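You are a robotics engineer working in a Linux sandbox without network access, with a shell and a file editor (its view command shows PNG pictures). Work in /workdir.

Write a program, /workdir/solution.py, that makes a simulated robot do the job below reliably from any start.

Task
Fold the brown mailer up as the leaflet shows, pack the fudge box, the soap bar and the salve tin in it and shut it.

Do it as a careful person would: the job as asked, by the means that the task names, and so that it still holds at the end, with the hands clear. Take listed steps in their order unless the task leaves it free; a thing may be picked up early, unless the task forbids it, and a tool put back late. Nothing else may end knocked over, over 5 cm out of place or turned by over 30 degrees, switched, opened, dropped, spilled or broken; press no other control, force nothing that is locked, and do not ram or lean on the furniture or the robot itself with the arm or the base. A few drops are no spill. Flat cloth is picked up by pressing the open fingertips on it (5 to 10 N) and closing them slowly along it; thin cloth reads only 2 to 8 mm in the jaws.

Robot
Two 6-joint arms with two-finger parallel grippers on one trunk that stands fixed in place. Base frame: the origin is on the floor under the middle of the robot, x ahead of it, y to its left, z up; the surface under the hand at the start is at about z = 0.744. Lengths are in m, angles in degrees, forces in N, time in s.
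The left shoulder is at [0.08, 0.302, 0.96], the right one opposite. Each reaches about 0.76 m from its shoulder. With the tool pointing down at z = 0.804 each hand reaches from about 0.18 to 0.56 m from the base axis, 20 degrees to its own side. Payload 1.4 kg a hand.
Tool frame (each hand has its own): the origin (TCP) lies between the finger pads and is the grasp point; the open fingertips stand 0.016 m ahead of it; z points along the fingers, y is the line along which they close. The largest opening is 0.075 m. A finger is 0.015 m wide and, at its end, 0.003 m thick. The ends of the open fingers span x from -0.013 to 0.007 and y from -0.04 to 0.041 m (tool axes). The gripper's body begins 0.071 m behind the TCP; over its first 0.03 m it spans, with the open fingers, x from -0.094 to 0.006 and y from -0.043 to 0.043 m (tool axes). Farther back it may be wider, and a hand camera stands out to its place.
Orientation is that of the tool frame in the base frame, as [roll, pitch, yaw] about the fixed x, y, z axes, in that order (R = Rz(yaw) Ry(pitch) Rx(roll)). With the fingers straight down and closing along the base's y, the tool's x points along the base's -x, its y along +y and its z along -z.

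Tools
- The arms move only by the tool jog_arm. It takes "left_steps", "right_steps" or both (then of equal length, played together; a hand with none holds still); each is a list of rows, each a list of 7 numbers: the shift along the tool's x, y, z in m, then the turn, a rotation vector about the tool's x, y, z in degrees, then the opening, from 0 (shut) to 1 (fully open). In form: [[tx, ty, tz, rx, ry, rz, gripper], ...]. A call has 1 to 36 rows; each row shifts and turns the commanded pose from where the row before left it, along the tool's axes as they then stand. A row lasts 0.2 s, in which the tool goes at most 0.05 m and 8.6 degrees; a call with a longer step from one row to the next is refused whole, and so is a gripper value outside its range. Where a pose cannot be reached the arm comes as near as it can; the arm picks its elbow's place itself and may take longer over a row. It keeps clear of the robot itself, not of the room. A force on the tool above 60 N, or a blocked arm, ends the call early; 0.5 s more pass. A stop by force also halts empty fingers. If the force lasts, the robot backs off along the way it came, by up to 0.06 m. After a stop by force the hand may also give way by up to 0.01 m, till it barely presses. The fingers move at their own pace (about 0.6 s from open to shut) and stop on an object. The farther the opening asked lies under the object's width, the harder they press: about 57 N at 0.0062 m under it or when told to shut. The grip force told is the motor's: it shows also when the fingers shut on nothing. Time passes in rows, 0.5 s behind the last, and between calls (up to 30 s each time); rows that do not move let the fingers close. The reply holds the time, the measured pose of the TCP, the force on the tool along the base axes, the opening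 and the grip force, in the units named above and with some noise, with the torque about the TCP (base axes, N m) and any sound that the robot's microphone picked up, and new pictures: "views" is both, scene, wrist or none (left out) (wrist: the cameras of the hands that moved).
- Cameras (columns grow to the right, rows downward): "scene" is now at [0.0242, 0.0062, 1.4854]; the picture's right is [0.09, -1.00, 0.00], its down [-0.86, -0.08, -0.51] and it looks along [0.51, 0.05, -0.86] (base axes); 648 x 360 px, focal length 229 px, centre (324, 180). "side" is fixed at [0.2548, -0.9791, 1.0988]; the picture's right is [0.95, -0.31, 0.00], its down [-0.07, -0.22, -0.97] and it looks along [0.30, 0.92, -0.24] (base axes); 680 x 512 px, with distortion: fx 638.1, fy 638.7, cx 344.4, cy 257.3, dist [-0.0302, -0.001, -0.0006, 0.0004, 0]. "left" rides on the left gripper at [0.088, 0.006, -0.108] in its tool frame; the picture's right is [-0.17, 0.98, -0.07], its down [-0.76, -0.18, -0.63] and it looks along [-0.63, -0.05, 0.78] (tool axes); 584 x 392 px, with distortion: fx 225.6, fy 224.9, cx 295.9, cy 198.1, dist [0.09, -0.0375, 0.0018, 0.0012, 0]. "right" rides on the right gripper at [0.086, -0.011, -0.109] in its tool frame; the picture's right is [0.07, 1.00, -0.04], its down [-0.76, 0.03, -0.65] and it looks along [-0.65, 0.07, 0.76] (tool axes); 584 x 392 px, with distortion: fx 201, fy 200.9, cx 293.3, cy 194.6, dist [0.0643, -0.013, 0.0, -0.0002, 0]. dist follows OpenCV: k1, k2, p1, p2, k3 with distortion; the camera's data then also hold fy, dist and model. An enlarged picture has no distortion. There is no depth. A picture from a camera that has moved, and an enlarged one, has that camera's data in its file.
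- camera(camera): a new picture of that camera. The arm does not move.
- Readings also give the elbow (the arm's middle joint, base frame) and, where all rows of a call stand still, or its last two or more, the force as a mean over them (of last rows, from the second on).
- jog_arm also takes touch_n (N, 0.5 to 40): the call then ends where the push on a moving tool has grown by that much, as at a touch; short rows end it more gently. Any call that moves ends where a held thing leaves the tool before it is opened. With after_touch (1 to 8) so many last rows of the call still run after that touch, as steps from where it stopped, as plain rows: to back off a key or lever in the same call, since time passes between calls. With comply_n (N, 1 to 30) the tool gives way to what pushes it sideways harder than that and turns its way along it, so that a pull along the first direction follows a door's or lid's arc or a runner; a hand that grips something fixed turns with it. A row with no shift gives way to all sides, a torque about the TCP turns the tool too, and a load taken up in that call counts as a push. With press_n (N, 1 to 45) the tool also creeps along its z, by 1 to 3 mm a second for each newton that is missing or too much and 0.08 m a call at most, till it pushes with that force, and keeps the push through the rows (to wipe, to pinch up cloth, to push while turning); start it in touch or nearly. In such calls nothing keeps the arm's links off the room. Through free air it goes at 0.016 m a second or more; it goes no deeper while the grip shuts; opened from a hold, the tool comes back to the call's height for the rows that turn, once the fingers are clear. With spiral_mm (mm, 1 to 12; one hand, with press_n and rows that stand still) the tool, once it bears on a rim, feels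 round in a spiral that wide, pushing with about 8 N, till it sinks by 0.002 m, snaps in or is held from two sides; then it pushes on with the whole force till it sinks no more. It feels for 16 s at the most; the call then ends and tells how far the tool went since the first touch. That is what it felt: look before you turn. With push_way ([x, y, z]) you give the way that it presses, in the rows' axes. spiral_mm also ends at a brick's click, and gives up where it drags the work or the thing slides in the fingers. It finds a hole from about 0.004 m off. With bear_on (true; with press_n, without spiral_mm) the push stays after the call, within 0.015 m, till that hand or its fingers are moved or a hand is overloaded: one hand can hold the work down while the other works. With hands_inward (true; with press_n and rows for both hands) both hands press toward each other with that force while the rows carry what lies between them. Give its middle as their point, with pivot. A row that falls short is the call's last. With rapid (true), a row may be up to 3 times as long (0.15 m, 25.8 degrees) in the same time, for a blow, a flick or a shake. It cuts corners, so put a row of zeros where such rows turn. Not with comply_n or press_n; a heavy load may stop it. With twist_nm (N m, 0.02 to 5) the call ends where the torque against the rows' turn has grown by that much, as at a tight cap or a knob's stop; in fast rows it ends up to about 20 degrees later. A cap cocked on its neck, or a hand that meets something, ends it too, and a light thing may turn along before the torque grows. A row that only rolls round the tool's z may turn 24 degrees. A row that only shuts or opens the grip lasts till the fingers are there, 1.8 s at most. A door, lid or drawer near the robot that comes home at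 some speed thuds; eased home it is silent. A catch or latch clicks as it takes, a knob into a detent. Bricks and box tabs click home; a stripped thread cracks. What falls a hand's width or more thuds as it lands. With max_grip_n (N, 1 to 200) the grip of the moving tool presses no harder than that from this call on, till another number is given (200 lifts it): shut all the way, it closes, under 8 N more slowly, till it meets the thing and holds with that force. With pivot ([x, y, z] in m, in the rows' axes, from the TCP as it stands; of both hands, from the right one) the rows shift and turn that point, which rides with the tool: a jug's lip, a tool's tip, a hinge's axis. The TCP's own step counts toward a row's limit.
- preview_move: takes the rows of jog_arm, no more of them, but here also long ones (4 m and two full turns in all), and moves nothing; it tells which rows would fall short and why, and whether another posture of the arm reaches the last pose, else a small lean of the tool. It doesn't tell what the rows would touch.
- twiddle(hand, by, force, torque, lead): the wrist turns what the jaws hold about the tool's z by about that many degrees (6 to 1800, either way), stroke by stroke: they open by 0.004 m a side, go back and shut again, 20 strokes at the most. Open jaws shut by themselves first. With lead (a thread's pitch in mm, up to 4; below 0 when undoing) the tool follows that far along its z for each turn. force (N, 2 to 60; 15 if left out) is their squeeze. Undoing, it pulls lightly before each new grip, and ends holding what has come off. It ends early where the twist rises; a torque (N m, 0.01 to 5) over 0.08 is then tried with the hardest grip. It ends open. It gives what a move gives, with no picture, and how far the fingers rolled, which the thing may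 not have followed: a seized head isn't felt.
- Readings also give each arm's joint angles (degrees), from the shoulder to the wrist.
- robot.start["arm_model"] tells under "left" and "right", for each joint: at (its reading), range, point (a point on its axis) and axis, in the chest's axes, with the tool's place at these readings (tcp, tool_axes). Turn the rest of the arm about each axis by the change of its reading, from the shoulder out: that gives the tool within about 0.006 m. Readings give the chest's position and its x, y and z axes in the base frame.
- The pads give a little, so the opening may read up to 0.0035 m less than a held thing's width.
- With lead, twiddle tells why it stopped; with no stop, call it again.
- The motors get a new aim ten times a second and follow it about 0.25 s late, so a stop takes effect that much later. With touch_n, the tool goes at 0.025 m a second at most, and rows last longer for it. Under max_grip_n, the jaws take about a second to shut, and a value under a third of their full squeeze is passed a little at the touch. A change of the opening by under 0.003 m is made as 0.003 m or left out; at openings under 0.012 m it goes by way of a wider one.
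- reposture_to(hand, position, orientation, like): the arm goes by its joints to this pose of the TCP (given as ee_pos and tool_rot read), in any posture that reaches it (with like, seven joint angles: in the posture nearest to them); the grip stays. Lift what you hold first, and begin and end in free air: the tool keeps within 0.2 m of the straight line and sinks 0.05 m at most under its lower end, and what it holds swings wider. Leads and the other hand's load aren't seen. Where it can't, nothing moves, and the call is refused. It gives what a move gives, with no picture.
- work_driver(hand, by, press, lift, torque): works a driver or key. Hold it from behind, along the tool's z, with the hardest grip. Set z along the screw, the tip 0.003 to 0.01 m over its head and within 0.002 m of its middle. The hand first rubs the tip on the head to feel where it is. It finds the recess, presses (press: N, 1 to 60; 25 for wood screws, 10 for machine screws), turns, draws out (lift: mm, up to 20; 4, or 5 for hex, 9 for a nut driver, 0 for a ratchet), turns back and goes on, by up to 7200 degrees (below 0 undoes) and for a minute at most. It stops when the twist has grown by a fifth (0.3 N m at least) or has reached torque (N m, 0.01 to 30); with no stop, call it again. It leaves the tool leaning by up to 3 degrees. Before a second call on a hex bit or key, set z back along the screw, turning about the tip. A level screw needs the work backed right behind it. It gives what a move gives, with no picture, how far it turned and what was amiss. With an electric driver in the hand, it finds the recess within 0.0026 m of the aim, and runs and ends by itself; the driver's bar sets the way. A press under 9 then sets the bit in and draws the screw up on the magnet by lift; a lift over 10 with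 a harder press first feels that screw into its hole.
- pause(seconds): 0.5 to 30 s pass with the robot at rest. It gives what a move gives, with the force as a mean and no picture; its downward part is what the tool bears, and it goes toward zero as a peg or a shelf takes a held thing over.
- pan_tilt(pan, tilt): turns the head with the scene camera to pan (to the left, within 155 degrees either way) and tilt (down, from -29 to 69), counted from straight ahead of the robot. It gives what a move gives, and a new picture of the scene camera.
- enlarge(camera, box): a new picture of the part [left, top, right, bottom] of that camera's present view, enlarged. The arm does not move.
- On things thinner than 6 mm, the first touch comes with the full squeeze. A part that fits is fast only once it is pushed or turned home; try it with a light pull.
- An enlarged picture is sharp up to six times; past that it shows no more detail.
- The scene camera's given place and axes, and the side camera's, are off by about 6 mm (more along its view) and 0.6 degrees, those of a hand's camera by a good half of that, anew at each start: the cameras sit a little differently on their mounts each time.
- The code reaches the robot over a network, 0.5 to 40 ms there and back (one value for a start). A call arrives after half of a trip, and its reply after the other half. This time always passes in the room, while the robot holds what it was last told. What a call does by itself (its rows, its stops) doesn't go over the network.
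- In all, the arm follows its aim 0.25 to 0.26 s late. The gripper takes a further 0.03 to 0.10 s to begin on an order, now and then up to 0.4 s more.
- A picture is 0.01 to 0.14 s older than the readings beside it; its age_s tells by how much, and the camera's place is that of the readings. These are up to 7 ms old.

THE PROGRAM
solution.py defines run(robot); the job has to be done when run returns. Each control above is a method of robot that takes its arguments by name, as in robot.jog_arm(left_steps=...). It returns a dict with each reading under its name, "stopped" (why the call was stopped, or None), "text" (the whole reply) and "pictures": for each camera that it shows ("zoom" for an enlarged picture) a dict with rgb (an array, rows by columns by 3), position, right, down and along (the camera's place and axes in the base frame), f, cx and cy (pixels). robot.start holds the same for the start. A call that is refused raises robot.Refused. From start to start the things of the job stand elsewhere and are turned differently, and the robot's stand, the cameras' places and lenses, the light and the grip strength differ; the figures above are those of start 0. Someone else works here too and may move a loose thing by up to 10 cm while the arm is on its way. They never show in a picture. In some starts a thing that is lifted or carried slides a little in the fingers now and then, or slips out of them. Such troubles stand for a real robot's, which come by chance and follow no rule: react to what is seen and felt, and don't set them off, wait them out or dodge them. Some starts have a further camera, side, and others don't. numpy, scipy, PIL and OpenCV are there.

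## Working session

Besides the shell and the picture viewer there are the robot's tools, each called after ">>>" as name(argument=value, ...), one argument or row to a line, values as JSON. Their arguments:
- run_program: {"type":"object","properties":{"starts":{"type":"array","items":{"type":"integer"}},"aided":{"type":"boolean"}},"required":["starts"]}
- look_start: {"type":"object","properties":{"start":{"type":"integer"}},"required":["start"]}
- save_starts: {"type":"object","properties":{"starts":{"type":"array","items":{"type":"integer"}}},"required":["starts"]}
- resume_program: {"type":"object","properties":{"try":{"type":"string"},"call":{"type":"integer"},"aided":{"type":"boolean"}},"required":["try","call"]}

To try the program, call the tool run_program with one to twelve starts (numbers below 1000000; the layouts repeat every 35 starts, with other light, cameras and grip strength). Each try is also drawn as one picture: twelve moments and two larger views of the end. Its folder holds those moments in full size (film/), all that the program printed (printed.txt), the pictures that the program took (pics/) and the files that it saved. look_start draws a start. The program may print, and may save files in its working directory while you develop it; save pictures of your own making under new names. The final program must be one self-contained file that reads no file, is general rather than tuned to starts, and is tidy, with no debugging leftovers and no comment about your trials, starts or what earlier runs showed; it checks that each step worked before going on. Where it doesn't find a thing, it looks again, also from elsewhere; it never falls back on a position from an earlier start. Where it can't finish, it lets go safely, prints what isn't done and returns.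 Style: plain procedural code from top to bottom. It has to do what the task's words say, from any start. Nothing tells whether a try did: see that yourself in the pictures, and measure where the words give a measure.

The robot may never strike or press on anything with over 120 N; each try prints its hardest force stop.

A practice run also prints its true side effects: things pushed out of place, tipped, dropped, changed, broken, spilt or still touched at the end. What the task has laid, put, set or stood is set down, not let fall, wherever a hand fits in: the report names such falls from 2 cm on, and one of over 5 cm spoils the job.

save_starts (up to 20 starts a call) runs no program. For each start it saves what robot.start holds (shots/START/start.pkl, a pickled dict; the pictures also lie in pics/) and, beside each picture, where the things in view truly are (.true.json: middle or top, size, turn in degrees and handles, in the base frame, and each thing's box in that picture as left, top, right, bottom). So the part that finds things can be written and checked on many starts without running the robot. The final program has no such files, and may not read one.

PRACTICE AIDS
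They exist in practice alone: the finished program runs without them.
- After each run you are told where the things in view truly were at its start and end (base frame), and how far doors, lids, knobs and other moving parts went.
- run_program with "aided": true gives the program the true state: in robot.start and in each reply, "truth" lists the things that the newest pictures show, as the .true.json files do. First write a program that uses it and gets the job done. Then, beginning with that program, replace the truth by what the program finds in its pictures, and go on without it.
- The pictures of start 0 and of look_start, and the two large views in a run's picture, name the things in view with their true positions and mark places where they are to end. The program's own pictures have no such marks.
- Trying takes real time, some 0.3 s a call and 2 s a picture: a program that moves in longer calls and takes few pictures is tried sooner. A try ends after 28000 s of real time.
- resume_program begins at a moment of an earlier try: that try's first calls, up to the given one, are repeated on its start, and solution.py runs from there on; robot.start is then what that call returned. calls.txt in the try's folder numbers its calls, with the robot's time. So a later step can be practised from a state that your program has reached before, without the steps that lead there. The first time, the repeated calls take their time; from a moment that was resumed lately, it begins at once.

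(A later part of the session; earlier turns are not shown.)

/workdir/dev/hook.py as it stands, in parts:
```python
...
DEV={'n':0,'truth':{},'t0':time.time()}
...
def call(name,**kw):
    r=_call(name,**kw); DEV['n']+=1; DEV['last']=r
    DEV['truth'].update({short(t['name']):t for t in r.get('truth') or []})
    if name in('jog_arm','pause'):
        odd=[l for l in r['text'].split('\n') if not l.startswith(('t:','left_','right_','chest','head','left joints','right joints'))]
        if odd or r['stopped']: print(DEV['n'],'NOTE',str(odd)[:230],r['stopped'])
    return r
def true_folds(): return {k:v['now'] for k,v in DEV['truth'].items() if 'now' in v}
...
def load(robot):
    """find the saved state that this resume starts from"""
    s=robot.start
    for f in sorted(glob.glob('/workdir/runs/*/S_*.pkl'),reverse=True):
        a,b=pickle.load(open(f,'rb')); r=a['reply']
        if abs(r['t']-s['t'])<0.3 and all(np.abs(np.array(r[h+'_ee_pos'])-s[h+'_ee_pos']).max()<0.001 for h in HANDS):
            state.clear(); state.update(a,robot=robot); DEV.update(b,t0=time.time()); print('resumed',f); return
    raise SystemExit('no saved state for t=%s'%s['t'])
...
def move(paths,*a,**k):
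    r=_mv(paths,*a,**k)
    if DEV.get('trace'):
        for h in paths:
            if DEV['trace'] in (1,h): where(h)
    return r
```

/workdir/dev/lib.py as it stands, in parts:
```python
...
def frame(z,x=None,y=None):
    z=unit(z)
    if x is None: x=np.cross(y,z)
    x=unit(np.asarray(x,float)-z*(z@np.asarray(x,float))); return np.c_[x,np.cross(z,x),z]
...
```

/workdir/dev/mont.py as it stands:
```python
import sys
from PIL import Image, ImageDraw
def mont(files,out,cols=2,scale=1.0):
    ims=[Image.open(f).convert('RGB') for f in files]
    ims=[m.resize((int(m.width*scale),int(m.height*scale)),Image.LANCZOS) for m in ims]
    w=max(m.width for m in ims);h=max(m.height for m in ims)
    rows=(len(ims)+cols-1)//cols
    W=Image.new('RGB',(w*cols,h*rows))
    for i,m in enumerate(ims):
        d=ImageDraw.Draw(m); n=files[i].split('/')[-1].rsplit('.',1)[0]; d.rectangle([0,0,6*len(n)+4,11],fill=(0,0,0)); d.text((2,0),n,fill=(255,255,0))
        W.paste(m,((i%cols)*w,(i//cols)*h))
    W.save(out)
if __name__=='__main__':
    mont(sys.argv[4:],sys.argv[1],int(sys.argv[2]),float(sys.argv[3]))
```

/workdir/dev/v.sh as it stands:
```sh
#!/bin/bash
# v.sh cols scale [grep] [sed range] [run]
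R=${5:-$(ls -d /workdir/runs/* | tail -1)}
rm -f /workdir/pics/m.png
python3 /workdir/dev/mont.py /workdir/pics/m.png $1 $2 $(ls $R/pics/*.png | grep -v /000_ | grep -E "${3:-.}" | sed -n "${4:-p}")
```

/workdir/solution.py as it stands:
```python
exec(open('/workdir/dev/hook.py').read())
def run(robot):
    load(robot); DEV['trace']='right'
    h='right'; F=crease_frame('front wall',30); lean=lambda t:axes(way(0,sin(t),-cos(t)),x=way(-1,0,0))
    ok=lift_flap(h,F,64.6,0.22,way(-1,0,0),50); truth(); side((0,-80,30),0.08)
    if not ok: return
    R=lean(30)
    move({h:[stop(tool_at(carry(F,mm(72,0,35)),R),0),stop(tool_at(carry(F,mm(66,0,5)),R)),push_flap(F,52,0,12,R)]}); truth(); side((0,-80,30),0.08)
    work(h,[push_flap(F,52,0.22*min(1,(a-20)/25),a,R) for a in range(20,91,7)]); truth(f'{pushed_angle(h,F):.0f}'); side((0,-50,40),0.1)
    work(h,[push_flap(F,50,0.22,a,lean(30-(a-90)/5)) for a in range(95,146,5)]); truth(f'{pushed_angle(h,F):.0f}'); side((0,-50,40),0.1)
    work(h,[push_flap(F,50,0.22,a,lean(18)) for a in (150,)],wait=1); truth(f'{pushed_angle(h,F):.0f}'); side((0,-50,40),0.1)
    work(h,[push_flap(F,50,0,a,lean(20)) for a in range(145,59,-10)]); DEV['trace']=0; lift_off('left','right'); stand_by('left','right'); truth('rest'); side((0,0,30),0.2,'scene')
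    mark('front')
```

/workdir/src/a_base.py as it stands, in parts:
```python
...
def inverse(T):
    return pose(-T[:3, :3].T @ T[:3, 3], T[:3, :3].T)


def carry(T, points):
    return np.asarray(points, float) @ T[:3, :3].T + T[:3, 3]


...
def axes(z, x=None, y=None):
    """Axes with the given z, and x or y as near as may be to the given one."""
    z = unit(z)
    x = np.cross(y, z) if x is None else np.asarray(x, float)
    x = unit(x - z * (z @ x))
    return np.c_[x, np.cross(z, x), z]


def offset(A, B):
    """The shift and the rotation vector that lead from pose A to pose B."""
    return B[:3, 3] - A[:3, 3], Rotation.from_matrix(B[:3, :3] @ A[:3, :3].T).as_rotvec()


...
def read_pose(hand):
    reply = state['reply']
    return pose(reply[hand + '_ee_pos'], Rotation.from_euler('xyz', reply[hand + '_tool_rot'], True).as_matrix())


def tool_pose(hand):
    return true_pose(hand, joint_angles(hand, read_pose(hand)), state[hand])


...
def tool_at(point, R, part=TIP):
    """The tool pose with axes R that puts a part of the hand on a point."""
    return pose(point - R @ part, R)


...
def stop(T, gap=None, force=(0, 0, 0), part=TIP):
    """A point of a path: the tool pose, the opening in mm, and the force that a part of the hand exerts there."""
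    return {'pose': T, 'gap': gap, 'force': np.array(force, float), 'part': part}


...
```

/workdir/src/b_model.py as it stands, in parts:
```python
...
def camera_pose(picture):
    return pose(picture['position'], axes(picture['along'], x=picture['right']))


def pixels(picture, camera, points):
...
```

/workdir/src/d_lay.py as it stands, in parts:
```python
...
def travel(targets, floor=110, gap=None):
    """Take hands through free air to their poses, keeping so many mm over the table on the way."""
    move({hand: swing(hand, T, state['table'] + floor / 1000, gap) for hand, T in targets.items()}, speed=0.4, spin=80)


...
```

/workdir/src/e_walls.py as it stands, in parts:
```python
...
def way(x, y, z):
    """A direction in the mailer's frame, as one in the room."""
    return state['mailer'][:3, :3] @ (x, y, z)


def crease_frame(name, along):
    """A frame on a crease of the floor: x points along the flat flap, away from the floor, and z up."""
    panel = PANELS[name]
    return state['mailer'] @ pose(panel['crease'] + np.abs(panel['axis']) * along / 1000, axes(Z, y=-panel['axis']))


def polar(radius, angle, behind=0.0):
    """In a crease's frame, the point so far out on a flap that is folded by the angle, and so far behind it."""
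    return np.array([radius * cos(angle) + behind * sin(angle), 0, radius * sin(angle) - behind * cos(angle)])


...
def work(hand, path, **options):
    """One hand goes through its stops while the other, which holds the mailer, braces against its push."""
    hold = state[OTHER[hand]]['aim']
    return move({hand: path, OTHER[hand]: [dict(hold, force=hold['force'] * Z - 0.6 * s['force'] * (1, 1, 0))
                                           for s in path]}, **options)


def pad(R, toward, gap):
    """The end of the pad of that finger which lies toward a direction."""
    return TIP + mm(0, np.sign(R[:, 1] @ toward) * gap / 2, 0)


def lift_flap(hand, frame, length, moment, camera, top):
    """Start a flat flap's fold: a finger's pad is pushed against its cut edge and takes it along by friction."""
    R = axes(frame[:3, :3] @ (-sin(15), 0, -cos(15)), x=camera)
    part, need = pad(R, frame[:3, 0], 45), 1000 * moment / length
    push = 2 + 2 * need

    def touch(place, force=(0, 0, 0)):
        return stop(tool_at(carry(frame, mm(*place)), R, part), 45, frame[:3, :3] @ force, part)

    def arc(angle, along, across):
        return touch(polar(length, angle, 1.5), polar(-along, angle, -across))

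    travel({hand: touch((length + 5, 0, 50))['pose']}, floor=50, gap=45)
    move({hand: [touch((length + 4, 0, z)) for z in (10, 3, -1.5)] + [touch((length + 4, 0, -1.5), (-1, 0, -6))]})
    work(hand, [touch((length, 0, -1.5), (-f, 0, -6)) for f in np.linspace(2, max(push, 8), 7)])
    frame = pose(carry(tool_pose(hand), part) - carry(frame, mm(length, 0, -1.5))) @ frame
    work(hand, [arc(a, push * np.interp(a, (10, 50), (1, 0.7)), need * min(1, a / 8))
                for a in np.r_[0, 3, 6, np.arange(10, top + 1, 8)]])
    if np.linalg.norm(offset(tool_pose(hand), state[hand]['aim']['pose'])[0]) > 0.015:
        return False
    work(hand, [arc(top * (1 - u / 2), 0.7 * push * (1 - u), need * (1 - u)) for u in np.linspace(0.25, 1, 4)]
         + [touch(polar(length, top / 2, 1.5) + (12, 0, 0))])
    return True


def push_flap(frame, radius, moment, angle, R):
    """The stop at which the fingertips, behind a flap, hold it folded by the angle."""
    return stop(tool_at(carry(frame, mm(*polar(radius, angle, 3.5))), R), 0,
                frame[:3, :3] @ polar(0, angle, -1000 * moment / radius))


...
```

```bash
cd /workdir && for r in 010 011 012 013; do echo "== $r"; cat runs/${r}_start8/solution.py | cut -c1-220 | head -40; grep -E "fw|front" runs/${r}_start8/printed.txt | cut -c1-150 | head -14; done
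```

```text
== 010
import sys; sys.path.insert(0,'/workdir/dev')
from lib import *
def run(robot):
    begin(robot); S['cams']=robot.start['pictures']; truth(robot.start); M=true_mailer()
    RL=frame([0,-np.sin(0.6),-np.cos(0.6)],x=-X)
    go('right',pose([0.3,-0.15,0.9],S['cmd']['right'][:3,:3]))
    go('left',M@at(mm(-30,45,30),RL),0)
    go('left',M@at(mm(-30,45,-8),RL),step=0.005)
    tipR=mm(-3,-38,16); h='right'
    go('left',loaded('left',meas('left'),[0,0,-15]))
    save()
    for tilt in (30,20,10,0):
        truth(quiet=True); M=true_mailer(); Rm=M[:3,:3]
        a=np.radians(tilt); RR=frame([0,np.sin(a),-np.cos(a)],x=-X)
        tip=lambda: app(inv(M)@meas(h),tipR)*1000
        go(h,M@at(mm(-30,-145,30),RR,tipR))
        go(h,M@at(mm(-30,-145,-12),RR,tipR),step=0.006,rest=1); z0=tip()[2]
        go(h,loaded(h,M@at(mm(-30,-122,z0),RR,tipR),Rm@[0,5,-2],tipR),step=0.005,rest=1); p=tip(); print('tilt',tilt,p)
        for angs in ((0,2,4,6),(8,10,12),(15,18,21)):
            go(h,[loaded(h,M@at(mm(*p)+0.064*np.array([0,1-np.cos(b),np.sin(b)]),RR,tipR),Rm@rot(X,-np.degrees(b))@[0,5,0],tipR) for b in np.radians(angs)],step=0.002,rest=1)
            print(tip()); T=truth(call('camera',camera='right'))
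        if T.get('front wall',{}).get('now',0)>5: break
    zoom('side',app(M,mm(-40,-130,10)),0.1)
    save()
20  t=29.6 ([0.368, 0.04, 0.74], 1.0, 0) {'fw': 2.2}
22  t=31.0 ([0.368, 0.041, 0.74], 1.0, 0) {'fw': 0.9}
24  t=33.0 ([0.368, 0.041, 0.74], 1.0, 0) {'fw': 0.9}
30  t=42.1 ([0.368, 0.041, 0.74], 1.0, 0) {'fw': 2.1}
32  t=43.5 ([0.368, 0.041, 0.741], 1.0, 1) {'fw': 3.5, 'bw': 0.5}
34  t=45.5 ([0.368, 0.041, 0.743], 1.0, 3) {'fw': 4.7, 'bw': 2.9, 'low': 0.5, 'row': 0.5}
40  t=55.0 ([0.368, 0.041, 0.741], 1.0, 0) {'fw': 3.4}
42  t=56.4 ([0.368, 0.041, 0.741], 1.0, 1) {'fw': 3.7, 'bw': 0.5}
44  t=58.4 ([0.368, 0.041, 0.743], 1.0, 3) {'fw': 4.8, 'bw': 2.7}
== 011
import sys; sys.path.insert(0,'/workdir/dev')
from lib import *
def run(robot):
    begin(robot); S['cams']=robot.start['pictures']; truth(robot.start); M=true_mailer()
    RL=frame([0,-np.sin(0.8),-np.cos(0.8)],x=-X)
    go('right',pose([0.3,-0.15,0.9],S['cmd']['right'][:3,:3]))
    go('left',M@at(mm(30,15,30),RL),0)
    go('left',M@at(mm(30,15,-8),RL),step=0.005)
    tipR=mm(-3,-38,16); h='right'
    go('left',loaded('left',meas('left'),[0,0,-15]))
    truth(quiet=True); M=true_mailer(); Rm=M[:3,:3]
    RR=lambda t: rot(X,t)@frame(-Z,x=-X)
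    tip=lambda: app(inv(M)@meas(h),tipR)*1000
    go(h,M@at(mm(-60,-135,30),RR(5),tipR))
    go(h,M@at(mm(-60,-135,-12),RR(5),tipR),step=0.006,rest=1); z0=tip()[2]
    go(h,loaded(h,M@at(mm(-60,-115,z0),RR(5),tipR),Rm@[0,5,-2],tipR),step=0.005,rest=1); p=tip(); print(p)
    for angs in (range(0,16,2),range(16,31,3),range(33,46,3)):
        go(h,[loaded(h,M@at(mm(*p)+0.064*np.array([0,1-np.cos(b),np.sin(b)]),RR(5),tipR),Rm@rot(X,-np.degrees(b))@[0,4,1],tipR) for b in np.radians(angs)],step=0.004,rest=3)
        print(tip(),S['r']['right_mean force']); T=truth(call('camera',camera='right'))
    save()
    go(h,meas(h)); go(h,pose(Rm@mm(0,-30,0))@meas(h),step=0.004)
    truth(call('camera',camera='right')); call('pause',seconds=5); truth(call('camera',camera='right'))
    call('camera',camera='side')
    save()
10  t=17.2 ([0.368, 0.043, 0.74], 1.0, 0) {'fw': 0.6}
12  t=19.4 ([0.368, 0.043, 0.74], 1.0, 0) {'fw': 0.6}
14  t=21.8 ([0.368, 0.043, 0.74], 1.0, 0) {'fw': 0.6}
17  t=24.7 ([0.368, 0.043, 0.74], 1.0, 0) {'fw': 0.6}
19  t=30.3 ([0.368, 0.043, 0.74], 1.0, 0) {'fw': 0.6}
== 012
import sys; sys.path.insert(0,'/workdir/dev')
from lib import *
def run(robot):
    load(robot,'011_start8',20)
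    tipR=mm(-3,-38,16); h='right'
    M=true_mailer(); Rm=M[:3,:3]
    go('left',loaded('left',meas('left'),Rm@[0,-4,-20]))
    RR=lambda t: rot(X,t)@frame(-Z,x=-X)
    tip=lambda: app(inv(M)@meas(h),tipR)*1000
    go(h,M@at(mm(-30,-135,30),RR(5),tipR))
    go(h,M@at(mm(-30,-135,-12),RR(5),tipR),step=0.006,rest=1); z0=tip()[2]
    go(h,loaded(h,M@at(mm(-30,-112,z0),RR(5),tipR),Rm@[0,9,-2],tipR),step=0.005,rest=1); p=tip(); print(p)
    for angs in (range(0,7,2),range(8,16,2),range(16,31,3),range(33,46,3)):
        go(h,[loaded(h,M@at(mm(*p)+0.064*np.array([0,1-np.cos(b),np.sin(b)]),RR(5),tipR),Rm@rot(X,-np.degrees(b))@[0,8,1],tipR) for b in np.radians(angs)],step=0.004,rest=3)
        print(tip(),S['r']['right_mean force']); T=truth(call('camera',camera='right'))
    save()
    go(h,meas(h)); go(h,pose(Rm@mm(0,-30,0))@meas(h),step=0.004)
    truth(call('camera',camera='right')); call('pause',seconds=5); truth(call('camera',camera='right'))
    call('camera',camera='side')
    save()
26  t=40.7 ([0.368, 0.043, 0.74], 1.0, 0) {'fw': 3.2}
28  t=42.7 ([0.368, 0.043, 0.74], 1.0, 0) {'fw': 6.3}
30  t=44.9 ([0.368, 0.043, 0.74], 1.0, 0) {'fw': 13.5}
32  t=47.1 ([0.368, 0.043, 0.74], 0.0, 0) {'fw': 3.7}
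35  t=50.3 ([0.368, 0.043, 0.74], 0.0, 0) {'fw': 3.7}
37  t=55.9 ([0.368, 0.043, 0.74], 0.0, 0) {'fw': 3.7}
== 013
import sys; sys.path.insert(0,'/workdir/dev')
from lib import *
def run(robot):
    load(robot,'012_start8',38)
    tipR=mm(-3,-38,16); h='right'
    M=true_mailer(); Rm=M[:3,:3]
    go('left',loaded('left',meas('left'),Rm@[0,-2,-20]))
    RR=lambda t: rot(X,t)@frame(-Z,x=-X)
    tip=lambda: app(inv(M)@meas(h),tipR)*1000
    def st():
        print(np.round(tip(),1),S['r'].get('right_mean force'),end=' '); return truth(call('camera',camera='right'))
    go(h,M@at(mm(-30,-135,30),RR(50),tipR))
    go(h,M@at(mm(-30,-135,-8),RR(50),tipR),step=0.006,rest=1); z0=tip()[2]
    for y in (-110,-100,-90,-80):
        go(h,loaded(h,M@at(mm(-30,y,z0),RR(50),tipR),Rm@[0,3,-1.5],tipR),step=0.005,rest=3); st()
    save()
    call('camera',camera='side')
    go(h,M@at(mm(-30,-135,5),RR(50),tipR),step=0.005,rest=3); st()
[ -28.  -111.8    0.1] [-0.73, -4.0, 2.39] 43  t=62.9 ([0.368, 0.043, 0.74], 0.0, 0) {'fw': 5.5}
[ -27.5 -108.9    0.2] [-0.24, -9.22, 5.71] 45  t=64.7 ([0.368, 0.043, 0.74], 0.0, 0) {'fw': 7.1}
[ -26.9 -105.2    0.3] [-0.4, -12.4, 8.06] 47  t=66.5 ([0.368, 0.043, 0.74], 0.0, 0) {'fw': 9.2}
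[ -26.2 -101.8    0.3] [-0.76, -15.58, 10.85] 49  t=68.3 ([0.368, 0.043, 0.74], 0.0, 0) {'fw': 11.4}
[ -27.9 -135.2    2.8] [1.06, 0.87, -0.92] 52  t=72.2 ([0.368, 0.043, 0.74], 0.0, 0) {'fw': 6.3}
```

```bash
cd /workdir && python3 - <<'EOF'
s=open('src/e_walls.py').read()
a=s.index('def lift_flap'); b=s.index('def push_flap')
s=s[:a]+'''def lift_flap(hand, frame, length, moment, camera, top):
    """Start a flat flap's fold: a finger's pad is pushed against its cut edge and takes it along by friction."""
    need = 1000 * moment / length
    push = 2 + 2 * need

    def touch(place, force=(0, 0, 0), tilt=15):
        R = axes(frame[:3, :3] @ (-sin(tilt), 0, -cos(tilt)), x=camera)
        part = pad(R, frame[:3, 0], 45)
        return stop(tool_at(carry(frame, mm(*place)), R, part), 45, frame[:3, :3] @ force, part)

    def arc(angle, along, across, tilt):
        return touch(polar(length, angle, 1.5), polar(-along, angle, -across), tilt)

    travel({hand: touch((length + 5, 0, 50))['pose']}, floor=50, gap=45)
    move({hand: [touch((length + 4, 0, z)) for z in (10, 3, -1.5)] + [touch((length + 4, 0, -1.5), (-1, 0, -6))]})
    work(hand, [touch((length, 0, -1.5), (-f, 0, -6)) for f in np.linspace(2, max(push, 8), 7)])
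    work(hand, [arc(a, push, need * min(1, a / 8), max(15, a + 10)) for a in np.r_[0, 3, 6, np.arange(10, top + 1, 5)]])
    if np.linalg.norm(offset(tool_pose(hand), state[hand]['aim']['pose'])[0]) > 0.015:
        return False
    work(hand, [arc(top * (1 - 0.6 * u), push * (1 - u), need * (1 - u), top + 10) for u in np.linspace(0.25, 1, 4)]
         + [touch(polar(length, 0.4 * top, 1.5) + (12, 0, 0), tilt=top + 10)])
    return True


'''+s[b:]
open('src/e_walls.py','w').write(s)
s=open('solution.py').read()
s=s.replace("way(-1,0,0),50)","way(-1,0,0),30)").replace("mm(72,0,35)","mm(76,0,20)").replace("mm(66,0,5)","mm(72,0,2)").replace("push_flap(F,52,0,12,R)]","push_flap(F,60,0,5,R)]")
s=s.replace("[push_flap(F,52,0.22*min(1,(a-20)/25),a,R) for a in range(20,91,7)]","[push_flap(F,np.interp(a,(6,20),(55,48)),0.22*min(1,a/20),a,R) for a in range(6,91,7)]")
open('solution.py','w').write(s)
EOF
```

```text
(no output)
```

>>> resume_program(
  try="025_start8",
  call=73,
  aided=true,
)

```text
start 8: the program ran to its end; ended at 116 s after 6 calls; force stops 0; side effects: farm box is still touched; picture: runs/031_start8/film.png
truly, at the start (base frame, m): brown mailer middle [0.368, 0.042, 0.74], turned 1.0 degrees; fudge box middle [0.269, 0.498, 0.75], turned 164.0 degrees; brown mailer inside top [0.368, 0.046, 0.742], turned 1.0 degrees; soap bar middle [0.511, 0.309, 0.749], turned 45.0 degrees; salve tin middle [0.492, -0.259, 0.748], turned 139.0 degrees; brown mailer left front ear middle [0.248, -0.05, 0.74], turned to -0.0 degrees (shut 90.0, open 0.0); brown mailer left outer wall middle [0.237, 0.04, 0.74], turned to -0.0 degrees (shut 90.0, open 0.0); brown mailer front wall middle [0.369, -0.049, 0.74], turned to 0.0 degrees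 (shut 90.0, open 0.0); brown mailer left wall top middle [0.201, 0.039, 0.74], turned to -0.0 degrees (shut 90.0, open 0.0); brown mailer left inner wall middle [0.166, 0.038, 0.74], turned to -0.0 degrees (shut 90.0, open 0.0); brown mailer left back ear middle [0.245, 0.13, 0.74], turned to 0.0 degrees (shut 90.0, open 0.0); brown mailer lid middle [0.364, 0.223, 0.74], turned to -0.0 degrees (shut 90.0, open 0.0); brown mailer back wall middle [0.366, 0.134, 0.74], turned to -0.0 degrees (shut 90.0, open 0.0); brown mailer left lid wing middle [0.253, 0.222, 0.74], turned to 0.0 degrees (shut 90.0, open 0.0); brown mailer tuck flap middle [0.363, 0.31, 0.74], turned to -0.0 degrees (shut 90.0, open 0.0); brown mailer right front ear middle [0.491, -0.046, 0.74], turned to -0.0 degrees (shut 90.0, open 0.0)
truly, at the end (base frame, m): brown mailer middle [0.38, -0.034, 0.74], turned -32.0 degrees; fudge box middle [0.269, 0.498, 0.75], turned 164.0 degrees; brown mailer inside top [0.382, -0.03, 0.742], turned -32.0 degrees; soap bar middle [0.525, 0.309, 0.749], turned 51.0 degrees; salve tin middle [0.492, -0.259, 0.748], turned 139.0 degrees; brown mailer back wall middle [0.428, 0.044, 0.74], turned to -0.0 degrees (shut 90.0, open 0.0); brown mailer front wall middle [0.332, -0.112, 0.741], turned to 1.1 degrees (shut 90.0, open 0.0); brown mailer right front ear middle [0.436, -0.174, 0.741], turned to 0.1 degrees (shut 90.0, open 0.0); brown mailer left back ear middle [0.324, 0.106, 0.74], turned to 0.1 degrees (shut 90.0, open 0.0); brown mailer left outer wall middle [0.268, 0.035, 0.74], turned to 0.0 degrees (shut 90.0, open 0.0); brown mailer right back ear middle [0.53, -0.02, 0.74], turned to 0.0 degrees (shut 90.0, open 0.0); brown mailer right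 outer wall middle [0.492, -0.102, 0.74], turned to 0.0 degrees (shut 90.0, open 0.0); brown mailer lid middle [0.475, 0.121, 0.74], turned to 0.0 degrees (shut 90.0, open 0.0); brown mailer left wall top middle [0.238, 0.053, 0.74], turned to 0.0 degrees (shut 90.0, open 0.0); brown mailer right wall top middle [0.522, -0.121, 0.74], turned to -0.0 degrees (shut 90.0, open 0.0); brown mailer left front ear middle [0.229, -0.047, 0.741], turned to 0.0 degrees (shut 90.0, open 0.0)
truly, parts that move: brown mailer left front ear turns from 90 (shut) to 0 (open) degrees: -0 at the start, -0 to -0 on the way, 0 at the end; brown mailer left outer wall turns from 90 (shut) to 0 (open) degrees: -0 at the start, -0 to -0 on the way, 0 at the end; brown mailer front wall turns from 90 (shut) to 0 (open) degrees: 0 at the start, 0 to 1.1 on the way, 1.1 at the end; brown mailer left wall top turns from 90 (shut) to 0 (open) degrees: -0 at the start, -0 to -0 on the way, 0 at the end; brown mailer left inner wall turns from 90 (shut) to 0 (open) degrees: -0 at the start, -0 to -0 on the way, 0 at the end; brown mailer left back ear turns from 90 (shut) to 0 (open) degrees: 0 at the start, 0 to 0.1 on the way, 0.1 at the end; brown mailer lid turns from 90 (shut) to 0 (open) degrees: -0 at the start, -0 to -0 on the way, 0 at the end; brown mailer back wall turns from 90 (shut) to 0 (open) degrees: -0 at the start, -0 to -0 on the way, -0 at the end
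resumed /workdir/runs/025_start8/S_pre.pkl
74  right at [  29.8 -107.6   58.4] err [-0.2 -0.7  1.1] F [ 0.3 -1.8 -1.9] gap 44.4 q [ 20.  18. 126.  24.  80.  52.]
75  right at [  28.8 -128.8   -0.1] err [-1.2 -1.2 -0.1] F [-0.   0.2 -7.8] gap 44.4 q [ 21.  27. 130.  12.  80.  53.]
76  right at [  31.3 -121.6    0.8] err [1.3 2.  0.8] F [ 0.6 10.1 -9.1] gap 45.1 q [ 21.  28. 129.  12.  81.  53.]
77  right at [ 48.3 -77.7  64.7] err [18.3 38.  32.2] F [-0.7 -1.6  0.4] gap 44.4 q [ 13.  17. 144. -21.  58.  52.]
78  t=116 ([0.38, -0.034, 0.74], -32.0, 0) fw=1
```

```bash
cd /workdir && cat >> dev/hook.py <<'EOF'
def eye(hand,part,radius=0.012):
    pic=DEV['cams'][hand]; mount=DEV.setdefault('mount'+hand,None)
    if mount is None:
        pic=call('camera',camera=hand)['pictures'][hand]; mount=DEV['mount'+hand]=inverse(read_pose(hand))@camera_pose(pic)
    size=np.array(pic['rgb'].shape[1::-1]); half=size*np.clip(pic['f']*radius/carry(inverse(mount),part)[2]/size[1],1/16,1/2); m=np.clip(pixels(pic,mount,part),half,size-half)
    return call('enlarge',camera=hand,box=[int(round(v)) for v in (*(m-half),*(m+half))])
EOF
cat > solution.py <<'EOF'
exec(open('/workdir/dev/hook.py').read())
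def run(robot):
    load(robot)
    h='right'; F=crease_frame('front wall',30); L=64.6; gap=75; part=mm(-3,-37.5,16)
    lean=lambda t:axes(way(0,sin(t),-cos(t)),x=way(-1,0,0))
    def touch(place, force=(0, 0, 0),t=7):
        return stop(tool_at(carry(F, mm(*place)), lean(t),part), gap, F[:3, :3] @ force,part)
    def at(): return np.round(carry(inverse(F),carry(tool_pose(h),part))*1000,1)
    move({h:[touch((L+4,0,z)) for z in (30,10,3,-1.5)]+[touch((L+4,0,-1.5),(-1,0,-5))]}); print(at())
    work(h,[touch((L,0,-1.5),(-f,0,-5)) for f in (2,4,6,8,10)]); print(at()); eye(h,part)
    for a in (3,6,9,12,15,18,22,26,30):
        work(h,[touch(polar(L,a,1.5),polar(-10,a,-3.4*min(1,a/10)),max(7,a))]); r=eye(h,part); 
        p=at(); f=-F[:3,:3].T@state['reply'][h+'_force']; print(a,p,np.round(f,1),round(np.degrees(np.arctan2(p[2],p[0])),1),true_folds().get('front wall'))
        if np.linalg.norm(p-polar(L,a))>12: break
EOF
```

```text
(no output)
```

>>> resume_program(
  try="025_start8",
  call=73,
  aided=true,
)

```text
start 8: the program ran to its end; ended at 120 s after 22 calls; force stops 0; side effects: farm box is still touched; farm box front is still touched; picture: runs/032_start8/film.png
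truly, at the start (base frame, m): brown mailer middle [0.368, 0.042, 0.74], turned 1.0 degrees; fudge box middle [0.269, 0.498, 0.75], turned 164.0 degrees; brown mailer inside top [0.368, 0.046, 0.742], turned 1.0 degrees; soap bar middle [0.511, 0.309, 0.749], turned 45.0 degrees; salve tin middle [0.492, -0.259, 0.748], turned 139.0 degrees; brown mailer left front ear middle [0.248, -0.05, 0.74], turned to -0.0 degrees (shut 90.0, open 0.0); brown mailer left outer wall middle [0.237, 0.04, 0.74], turned to -0.0 degrees (shut 90.0, open 0.0); brown mailer front wall middle [0.369, -0.049, 0.74], turned to 0.0 degrees (shut 90.0, open 0.0); brown mailer left wall top middle [0.201, 0.039, 0.74], turned to -0.0 degrees (shut 90.0, open 0.0); brown mailer left inner wall middle [0.166, 0.038, 0.74], turned to -0.0 degrees (shut 90.0, open 0.0); brown mailer left back ear middle [0.245, 0.13, 0.74], turned to 0.0 degrees (shut 90.0, open 0.0); brown mailer lid middle [0.364, 0.223, 0.74], turned to -0.0 degrees (shut 90.0, open 0.0); brown mailer back wall middle [0.366, 0.134, 0.74], turned to -0.0 degrees (shut 90.0, open 0.0); brown mailer left lid wing middle [0.253, 0.222, 0.74], turned to 0.0 degrees (shut 90.0, open 0.0); brown mailer tuck flap middle [0.363, 0.31, 0.74], turned to -0.0 degrees (shut 90.0, open 0.0); brown mailer right front ear middle [0.491, -0.046, 0.74], turned to -0.0 degrees (shut 90.0, open 0.0)
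truly, at the end (base frame, m): brown mailer middle [0.38, -0.033, 0.74], turned -31.0 degrees; fudge box middle [0.269, 0.498, 0.75], turned 164.0 degrees; brown mailer inside top [0.382, -0.03, 0.742], turned -31.0 degrees; soap bar middle [0.525, 0.309, 0.749], turned 51.0 degrees; salve tin middle [0.492, -0.259, 0.748], turned 139.0 degrees; brown mailer front wall middle [0.334, -0.108, 0.755], turned to 26.1 degrees (shut 90.0, open 0.0); brown mailer back wall middle [0.428, 0.045, 0.74], turned to 0.0 degrees (shut 90.0, open 0.0); brown mailer right front ear middle [0.438, -0.171, 0.754], turned to 0.1 degrees (shut 90.0, open 0.0); brown mailer left back ear middle [0.324, 0.107, 0.74], turned to 0.1 degrees (shut 90.0, open 0.0); brown mailer left outer wall middle [0.268, 0.035, 0.74], turned to 0.0 degrees (shut 90.0, open 0.0); brown mailer right back ear middle [0.531, -0.02, 0.74], turned to 0.0 degrees (shut 90.0, open 0.0); brown mailer right outer wall middle [0.492, -0.102, 0.74], turned to 0.0 degrees (shut 90.0, open 0.0); brown mailer lid middle [0.475, 0.121, 0.74], turned to -0.0 degrees (shut 90.0, open 0.0); brown mailer left front ear middle [0.231, -0.044, 0.754], turned to 0.0 degrees (shut 90.0, open 0.0); brown mailer left wall top middle [0.238, 0.054, 0.74], turned to 0.0 degrees (shut 90.0, open 0.0); brown mailer right wall top middle [0.523, -0.12, 0.74], turned to -0.0 degrees (shut 90.0, open 0.0)
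truly, parts that move: brown mailer left front ear turns from 90 (shut) to 0 (open) degrees: -0 at the start, -0 to -0 on the way, 0 at the end; brown mailer left outer wall turns from 90 (shut) to 0 (open) degrees: -0 at the start, -0 to -0 on the way, 0 at the end; brown mailer front wall turns from 90 (shut) to 0 (open) degrees: 0 at the start, 0 to 26.1 on the way, 26.1 at the end; brown mailer left wall top turns from 90 (shut) to 0 (open) degrees: -0 at the start, -0 to -0 on the way, 0 at the end; brown mailer left inner wall turns from 90 (shut) to 0 (open) degrees: -0 at the start, -0 to -0 on the way, 0 at the end; brown mailer left back ear turns from 90 (shut) to 0 (open) degrees: 0 at the start, 0 to 0.1 on the way, 0.1 at the end; brown mailer lid turns from 90 (shut) to 0 (open) degrees: -0 at the start, -0 to -0 on the way, -0 at the end; brown mailer back wall turns from 90 (shut) to 0 (open) degrees: -0 at the start, -0 to -0 on the way, 0 at the end
resumed /workdir/runs/025_start8/S_pre.pkl
[69.3 -1.5 -1.6]
[61.1  0.8 -0.9]
3 [60.6  1.4  1. ] [-9.1 -1.   2.4] 0.9 0.9
6 [60.4  1.4  6.4] [-10.3  -0.7   1.4] 6.0 5.6
9 [60.1  1.3 10.5] [-10.   -0.3   0.8] 9.9 9.4
12 [59.9  1.5 12.8] [-7.1 -1.4  1.9] 12.1 11.3
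15 [59.6  1.6 15.4] [-6.8 -1.4  1.4] 14.5 13.4
18 [59.1  1.6 18.4] [-8.4 -1.9  3. ] 17.3 16.1
22 [57.9  1.4 22.6] [-6.8 -2.4  2.4] 21.3 19.8
26 [56.5  1.4 26.9] [-7.5 -2.   0.6] 25.5 23.7
30 [55.7  1.3 29.3] [-7.7 -1.2  1.5] 27.7 26.1
```

```bash
cd /workdir && dev/v.sh 4 0.55 zoom
```

```text
(no output)
```

View /workdir/pics/m.png

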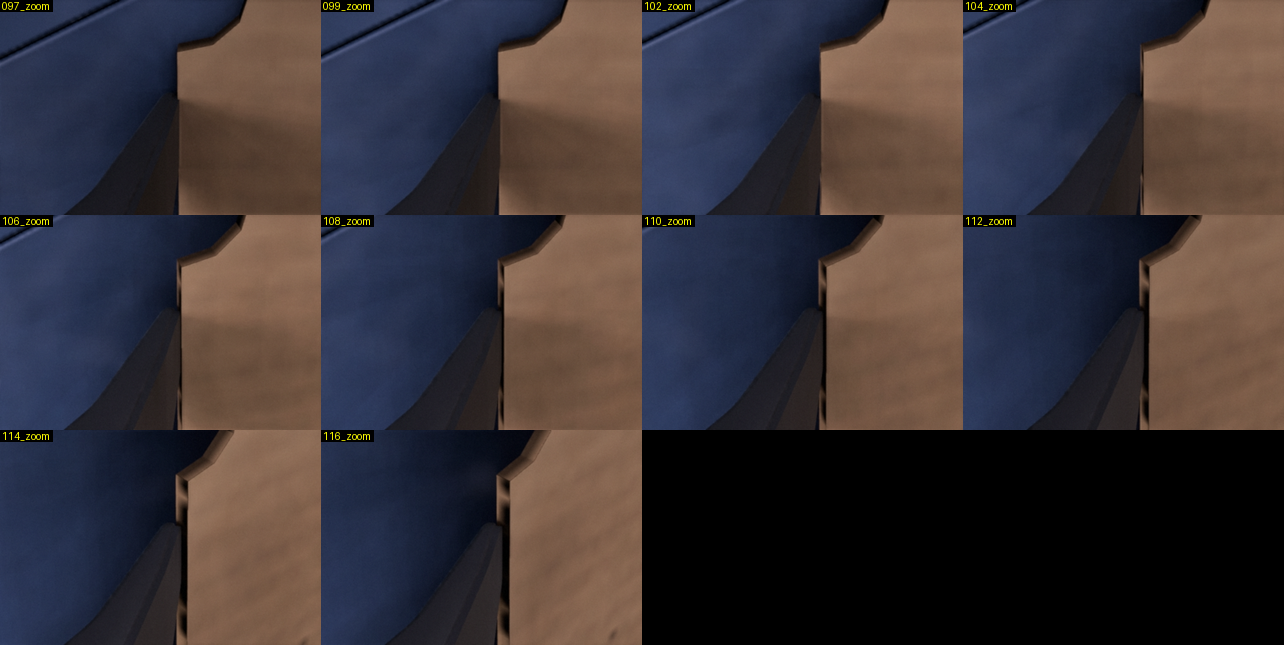

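```bash
cd /workdir && python3 - <<'EOF'
s=open('src/e_walls.py').read()
s=s.replace("tilt=15","tilt=6").replace("0], 45)","0], 75)").replace("part), 45,","part), 75,").replace("gap=45","gap=75").replace("max(15, a + 10)","max(6, a)").replace("top + 10","top").replace("2 + 2 * need","3 + 2 * need")
open('src/e_walls.py','w').write(s)
EOF
```

```text
(no output)
```

>>> resume_program(
  try="025_start8",
  call=73,
  aided=true,
)

```text
start 8: the program ran to its end; ended at 120 s after 22 calls; force stops 0; side effects: farm box is still touched; farm box front is still touched; picture: runs/033_start8/film.png
truly, at the start (base frame, m): brown mailer middle [0.368, 0.042, 0.74], turned 1.0 degrees; fudge box middle [0.269, 0.498, 0.75], turned 164.0 degrees; brown mailer inside top [0.368, 0.046, 0.742], turned 1.0 degrees; soap bar middle [0.511, 0.309, 0.749], turned 45.0 degrees; salve tin middle [0.492, -0.259, 0.748], turned 139.0 degrees; brown mailer left front ear middle [0.248, -0.05, 0.74], turned to -0.0 degrees (shut 90.0, open 0.0); brown mailer left outer wall middle [0.237, 0.04, 0.74], turned to -0.0 degrees (shut 90.0, open 0.0); brown mailer front wall middle [0.369, -0.049, 0.74], turned to 0.0 degrees (shut 90.0, open 0.0); brown mailer left wall top middle [0.201, 0.039, 0.74], turned to -0.0 degrees (shut 90.0, open 0.0); brown mailer left inner wall middle [0.166, 0.038, 0.74], turned to -0.0 degrees (shut 90.0, open 0.0); brown mailer left back ear middle [0.245, 0.13, 0.74], turned to 0.0 degrees (shut 90.0, open 0.0); brown mailer lid middle [0.364, 0.223, 0.74], turned to -0.0 degrees (shut 90.0, open 0.0); brown mailer back wall middle [0.366, 0.134, 0.74], turned to -0.0 degrees (shut 90.0, open 0.0); brown mailer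 left lid wing middle [0.253, 0.222, 0.74], turned to 0.0 degrees (shut 90.0, open 0.0); brown mailer tuck flap middle [0.363, 0.31, 0.74], turned to -0.0 degrees (shut 90.0, open 0.0); brown mailer right front ear middle [0.491, -0.046, 0.74], turned to -0.0 degrees (shut 90.0, open 0.0)
truly, at the end (base frame, m): brown mailer middle [0.38, -0.034, 0.74], turned -31.0 degrees; fudge box middle [0.269, 0.498, 0.75], turned 164.0 degrees; brown mailer inside top [0.382, -0.03, 0.742], turned -31.0 degrees; soap bar middle [0.525, 0.309, 0.749], turned 51.0 degrees; salve tin middle [0.492, -0.259, 0.748], turned 139.0 degrees; brown mailer front wall middle [0.334, -0.109, 0.755], turned to 26.6 degrees (shut 90.0, open 0.0); brown mailer back wall middle [0.428, 0.045, 0.74], turned to 0.0 degrees (shut 90.0, open 0.0); brown mailer right front ear middle [0.438, -0.171, 0.754], turned to 0.1 degrees (shut 90.0, open 0.0); brown mailer left back ear middle [0.324, 0.107, 0.74], turned to 0.1 degrees (shut 90.0, open 0.0); brown mailer left outer wall middle [0.268, 0.035, 0.74], turned to 0.0 degrees (shut 90.0, open 0.0); brown mailer right back ear middle [0.53, -0.02, 0.74], turned to 0.0 degrees (shut 90.0, open 0.0); brown mailer right outer wall middle [0.492, -0.102, 0.74], turned to 0.0 degrees (shut 90.0, open 0.0); brown mailer lid middle [0.475, 0.121, 0.74], turned to 0.0 degrees (shut 90.0, open 0.0); brown mailer left front ear middle [0.231, -0.045, 0.754], turned to 0.0 degrees (shut 90.0, open 0.0); brown mailer left wall top middle [0.238, 0.053, 0.74], turned to 0.0 degrees (shut 90.0, open 0.0); brown mailer right wall top middle [0.522, -0.121, 0.74], turned to -0.0 degrees (shut 90.0, open 0.0)
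truly, parts that move: brown mailer left front ear turns from 90 (shut) to 0 (open) degrees: -0 at the start, -0 to -0 on the way, 0 at the end; brown mailer left outer wall turns from 90 (shut) to 0 (open) degrees: -0 at the start, -0 to -0 on the way, 0 at the end; brown mailer front wall turns from 90 (shut) to 0 (open) degrees: 0 at the start, 0 to 26.6 on the way, 26.6 at the end; brown mailer left wall top turns from 90 (shut) to 0 (open) degrees: -0 at the start, -0 to -0 on the way, 0 at the end; brown mailer left inner wall turns from 90 (shut) to 0 (open) degrees: -0 at the start, -0 to -0 on the way, 0 at the end; brown mailer left back ear turns from 90 (shut) to 0 (open) degrees: 0 at the start, 0 to 0.1 on the way, 0.1 at the end; brown mailer lid turns from 90 (shut) to 0 (open) degrees: -0 at the start, -0 to -0 on the way, 0 at the end; brown mailer back wall turns from 90 (shut) to 0 (open) degrees: -0 at the start, -0 to -0 on the way, 0 at the end
resumed /workdir/runs/025_start8/S_pre.pkl
[69.5 -1.7 -1.6]
[61.5  1.  -1.1]
3 [61.   1.4  0.7] [-8.3 -2.4  2.8] 0.7 0.5
6 [60.6  1.6  6.6] [-7.4 -3.7  3.9] 6.2 5.8
9 [60.6  1.7  9.3] [-10.3  -0.6   1. ] 8.7 8.5
12 [59.9  1.7 12.9] [-6.9 -2.   1.9] 12.2 11.3
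15 [60.   1.8 15.2] [-8.6 -1.9  1.4] 14.2 13.3
18 [59.6  1.9 17.6] [-7.4 -1.7  2.5] 16.5 15.3
22 [58.1  1.8 22.3] [-8.  -1.9  1.4] 21.0 19.7
26 [57.1  1.4 26. ] [-9.8  1.1  0.9] 24.5 23.2
30 [55.8  1.5 29.8] [-7.6 -1.2  1.7] 28.1 26.6
```

```bash
cd /workdir && cp runs/031_start8/solution.py solution.py
```

```text
(no output)
```

>>> resume_program(
  try="025_start8",
  call=73,
  aided=true,
)

```text
start 8: the program ran to its end; ended at 135 s after 25 calls; force stops 0; side effects: none; picture: runs/034_start8/film.png
truly, at the start (base frame, m): brown mailer middle [0.368, 0.042, 0.74], turned 1.0 degrees; fudge box middle [0.269, 0.498, 0.75], turned 164.0 degrees; brown mailer inside top [0.368, 0.046, 0.742], turned 1.0 degrees; soap bar middle [0.511, 0.309, 0.749], turned 45.0 degrees; salve tin middle [0.492, -0.259, 0.748], turned 139.0 degrees; brown mailer left front ear middle [0.248, -0.05, 0.74], turned to -0.0 degrees (shut 90.0, open 0.0); brown mailer left outer wall middle [0.237, 0.04, 0.74], turned to -0.0 degrees (shut 90.0, open 0.0); brown mailer front wall middle [0.369, -0.049, 0.74], turned to 0.0 degrees (shut 90.0, open 0.0); brown mailer left wall top middle [0.201, 0.039, 0.74], turned to -0.0 degrees (shut 90.0, open 0.0); brown mailer left inner wall middle [0.166, 0.038, 0.74], turned to -0.0 degrees (shut 90.0, open 0.0); brown mailer left back ear middle [0.245, 0.13, 0.74], turned to 0.0 degrees (shut 90.0, open 0.0); brown mailer lid middle [0.364, 0.223, 0.74], turned to -0.0 degrees (shut 90.0, open 0.0); brown mailer back wall middle [0.366, 0.134, 0.74], turned to -0.0 degrees (shut 90.0, open 0.0); brown mailer left lid wing middle [0.253, 0.222, 0.74], turned to 0.0 degrees (shut 90.0, open 0.0);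 brown mailer tuck flap middle [0.363, 0.31, 0.74], turned to -0.0 degrees (shut 90.0, open 0.0); brown mailer right front ear middle [0.491, -0.046, 0.74], turned to -0.0 degrees (shut 90.0, open 0.0)
truly, at the end (base frame, m): brown mailer middle [0.389, -0.018, 0.74], turned -32.0 degrees; fudge box middle [0.269, 0.498, 0.75], turned 164.0 degrees; brown mailer inside top [0.391, -0.015, 0.742], turned -32.0 degrees; soap bar middle [0.525, 0.309, 0.749], turned 51.0 degrees; salve tin middle [0.492, -0.259, 0.748], turned 139.0 degrees; brown mailer left lid wing middle [0.39, 0.195, 0.74], turned to 0.1 degrees (shut 90.0, open 0.0); brown mailer right front ear middle [0.446, -0.157, 0.748], turned to 0.1 degrees (shut 90.0, open 0.0); brown mailer left back ear middle [0.333, 0.122, 0.74], turned to 0.2 degrees (shut 90.0, open 0.0); brown mailer tuck flap middle [0.529, 0.21, 0.74], turned to 0.0 degrees (shut 90.0, open 0.0); brown mailer lid middle [0.484, 0.137, 0.74], turned to -0.1 degrees (shut 90.0, open 0.0); brown mailer front wall middle [0.342, -0.095, 0.748], turned to 14.2 degrees (shut 90.0, open 0.0); brown mailer left inner wall middle [0.217, 0.088, 0.741], turned to 0.0 degrees (shut 90.0, open 0.0); brown mailer left wall top middle [0.247, 0.069, 0.741], turned to 0.1 degrees (shut 90.0, open 0.0); brown mailer back wall middle [0.437, 0.06, 0.74], turned to 0.0 degrees (shut 90.0, open 0.0); brown mailer left outer wall middle [0.277, 0.05, 0.741], turned to 0.2 degrees (shut 90.0, open 0.0); brown mailer right outer wall middle [0.501, -0.087, 0.74], turned to 0.1 degrees (shut 90.0, open 0.0)
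truly, parts that move: brown mailer left front ear turns from 90 (shut) to 0 (open) degrees: -0 at the start, -0 to -0 on the way, 0 at the end; brown mailer left outer wall turns from 90 (shut) to 0 (open) degrees: -0 at the start, -0 to 0.2 on the way, 0.2 at the end; brown mailer front wall turns from 90 (shut) to 0 (open) degrees: 0 at the start, 0 to 34.3 on the way, 14.2 at the end; brown mailer left wall top turns from 90 (shut) to 0 (open) degrees: -0 at the start, -0 to 0.1 on the way, 0.1 at the end; brown mailer left inner wall turns from 90 (shut) to 0 (open) degrees: -0 at the start, -0 to -0 on the way, 0 at the end; brown mailer left back ear turns from 90 (shut) to 0 (open) degrees: 0 at the start, 0 to 0.2 on the way, 0.2 at the end; brown mailer lid turns from 90 (shut) to 0 (open) degrees: -0 at the start, -0.1 to -0 on the way, -0.1 at the end; brown mailer back wall turns from 90 (shut) to 0 (open) degrees: -0 at the start, -0 to -0 on the way, 0 at the end
resumed /workdir/runs/025_start8/S_pre.pkl
74  right at [ 27.6 -92.   55.3] err [-2.4 -0.7 -0.1] F [ 1.8  1.7 -0.9] gap 74.5 q [ 25.  25. 115.  36.  86.  56.]
75  right at [  28.3 -127.2   -0.6] err [-1.7  0.4 -0.6] F [ -0.4   0.6 -10.8] gap 74.5 q [ 25.  33. 118.  25.  86.  56.]
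76  right at [  30.6 -120.6   -0.2] err [ 0.6  3.  -0.2] F [ 2.3 11.7 -7.5] gap 75.0 q [ 26.  34. 116.  25.  86.  57.]
77  right at [  31.3 -115.2   31.1] err [ 1.3  0.5 -1.4] F [-2.6  5.1  2.7] gap 75.0 q [ 18.  18. 137.   2.  71.  53.]
78  right at [  27.2 -137.6   12.1] err [-2.8 -3.1 -1.4] F [-1.5 -3.4  1.3] gap 74.5 q [ 15.  20. 141.  -2.  70.  51.]
79  t=118 ([0.38, -0.034, 0.74], -31.0, 0) fw=8
81  right at [  28.6 -155.7  -17.1] err [-1.4 -4.1 -1.6] F [1.4 1.4 1.6] gap 0.0 q [ 13.  25. 144. -10.  69.  48.]
82  t=119 ([0.38, -0.033, 0.74], -31.0, 0) fw=6
84  right at [  30.  -105.1   31.7] err [  0.  -42.6 -17.8] F [ 0.9 17.8 -6.9] gap 0.0 q [ 19.  20. 134.  10.  77.  53.]
85 37 t=123 ([0.383, -0.029, 0.74], -31.0, 0) fw=34
87  right at [  28.8 -105.8    2. ] err [ -1.2 -85.7 -31.1] F [-1.6 13.5 -3.3] gap 0.0 q [ 26.  34. 116.  30.  90.  57.]
88 5 t=126 ([0.389, -0.019, 0.74], -31.0, 0) fw=6
90  right at [  28.4 -104.3    0.3] err [ -1.6 -86.8 -29.2] F [-2.5 15.3 -4.5] gap 0.0 q [ 26.  35. 114.  31.  91.  57.]
91 3 t=127 ([0.389, -0.018, 0.74], -32.0, 0) fw=5
93  right at [ 29.7 -91.3  40.2] err [-0.3 -8.  -5.1] F [-1.1 -1.5  0.5] gap 0.0 q [ 21.  22. 128.  16.  79.  54.]
96 rest t=134 ([0.389, -0.018, 0.74], -32.0, 0) fw=14
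SAVED front at call 98 t=135 real=45
```

```bash
cd /workdir && dev/v.sh 3 0.6 zoom
```

```text
(no output)
```

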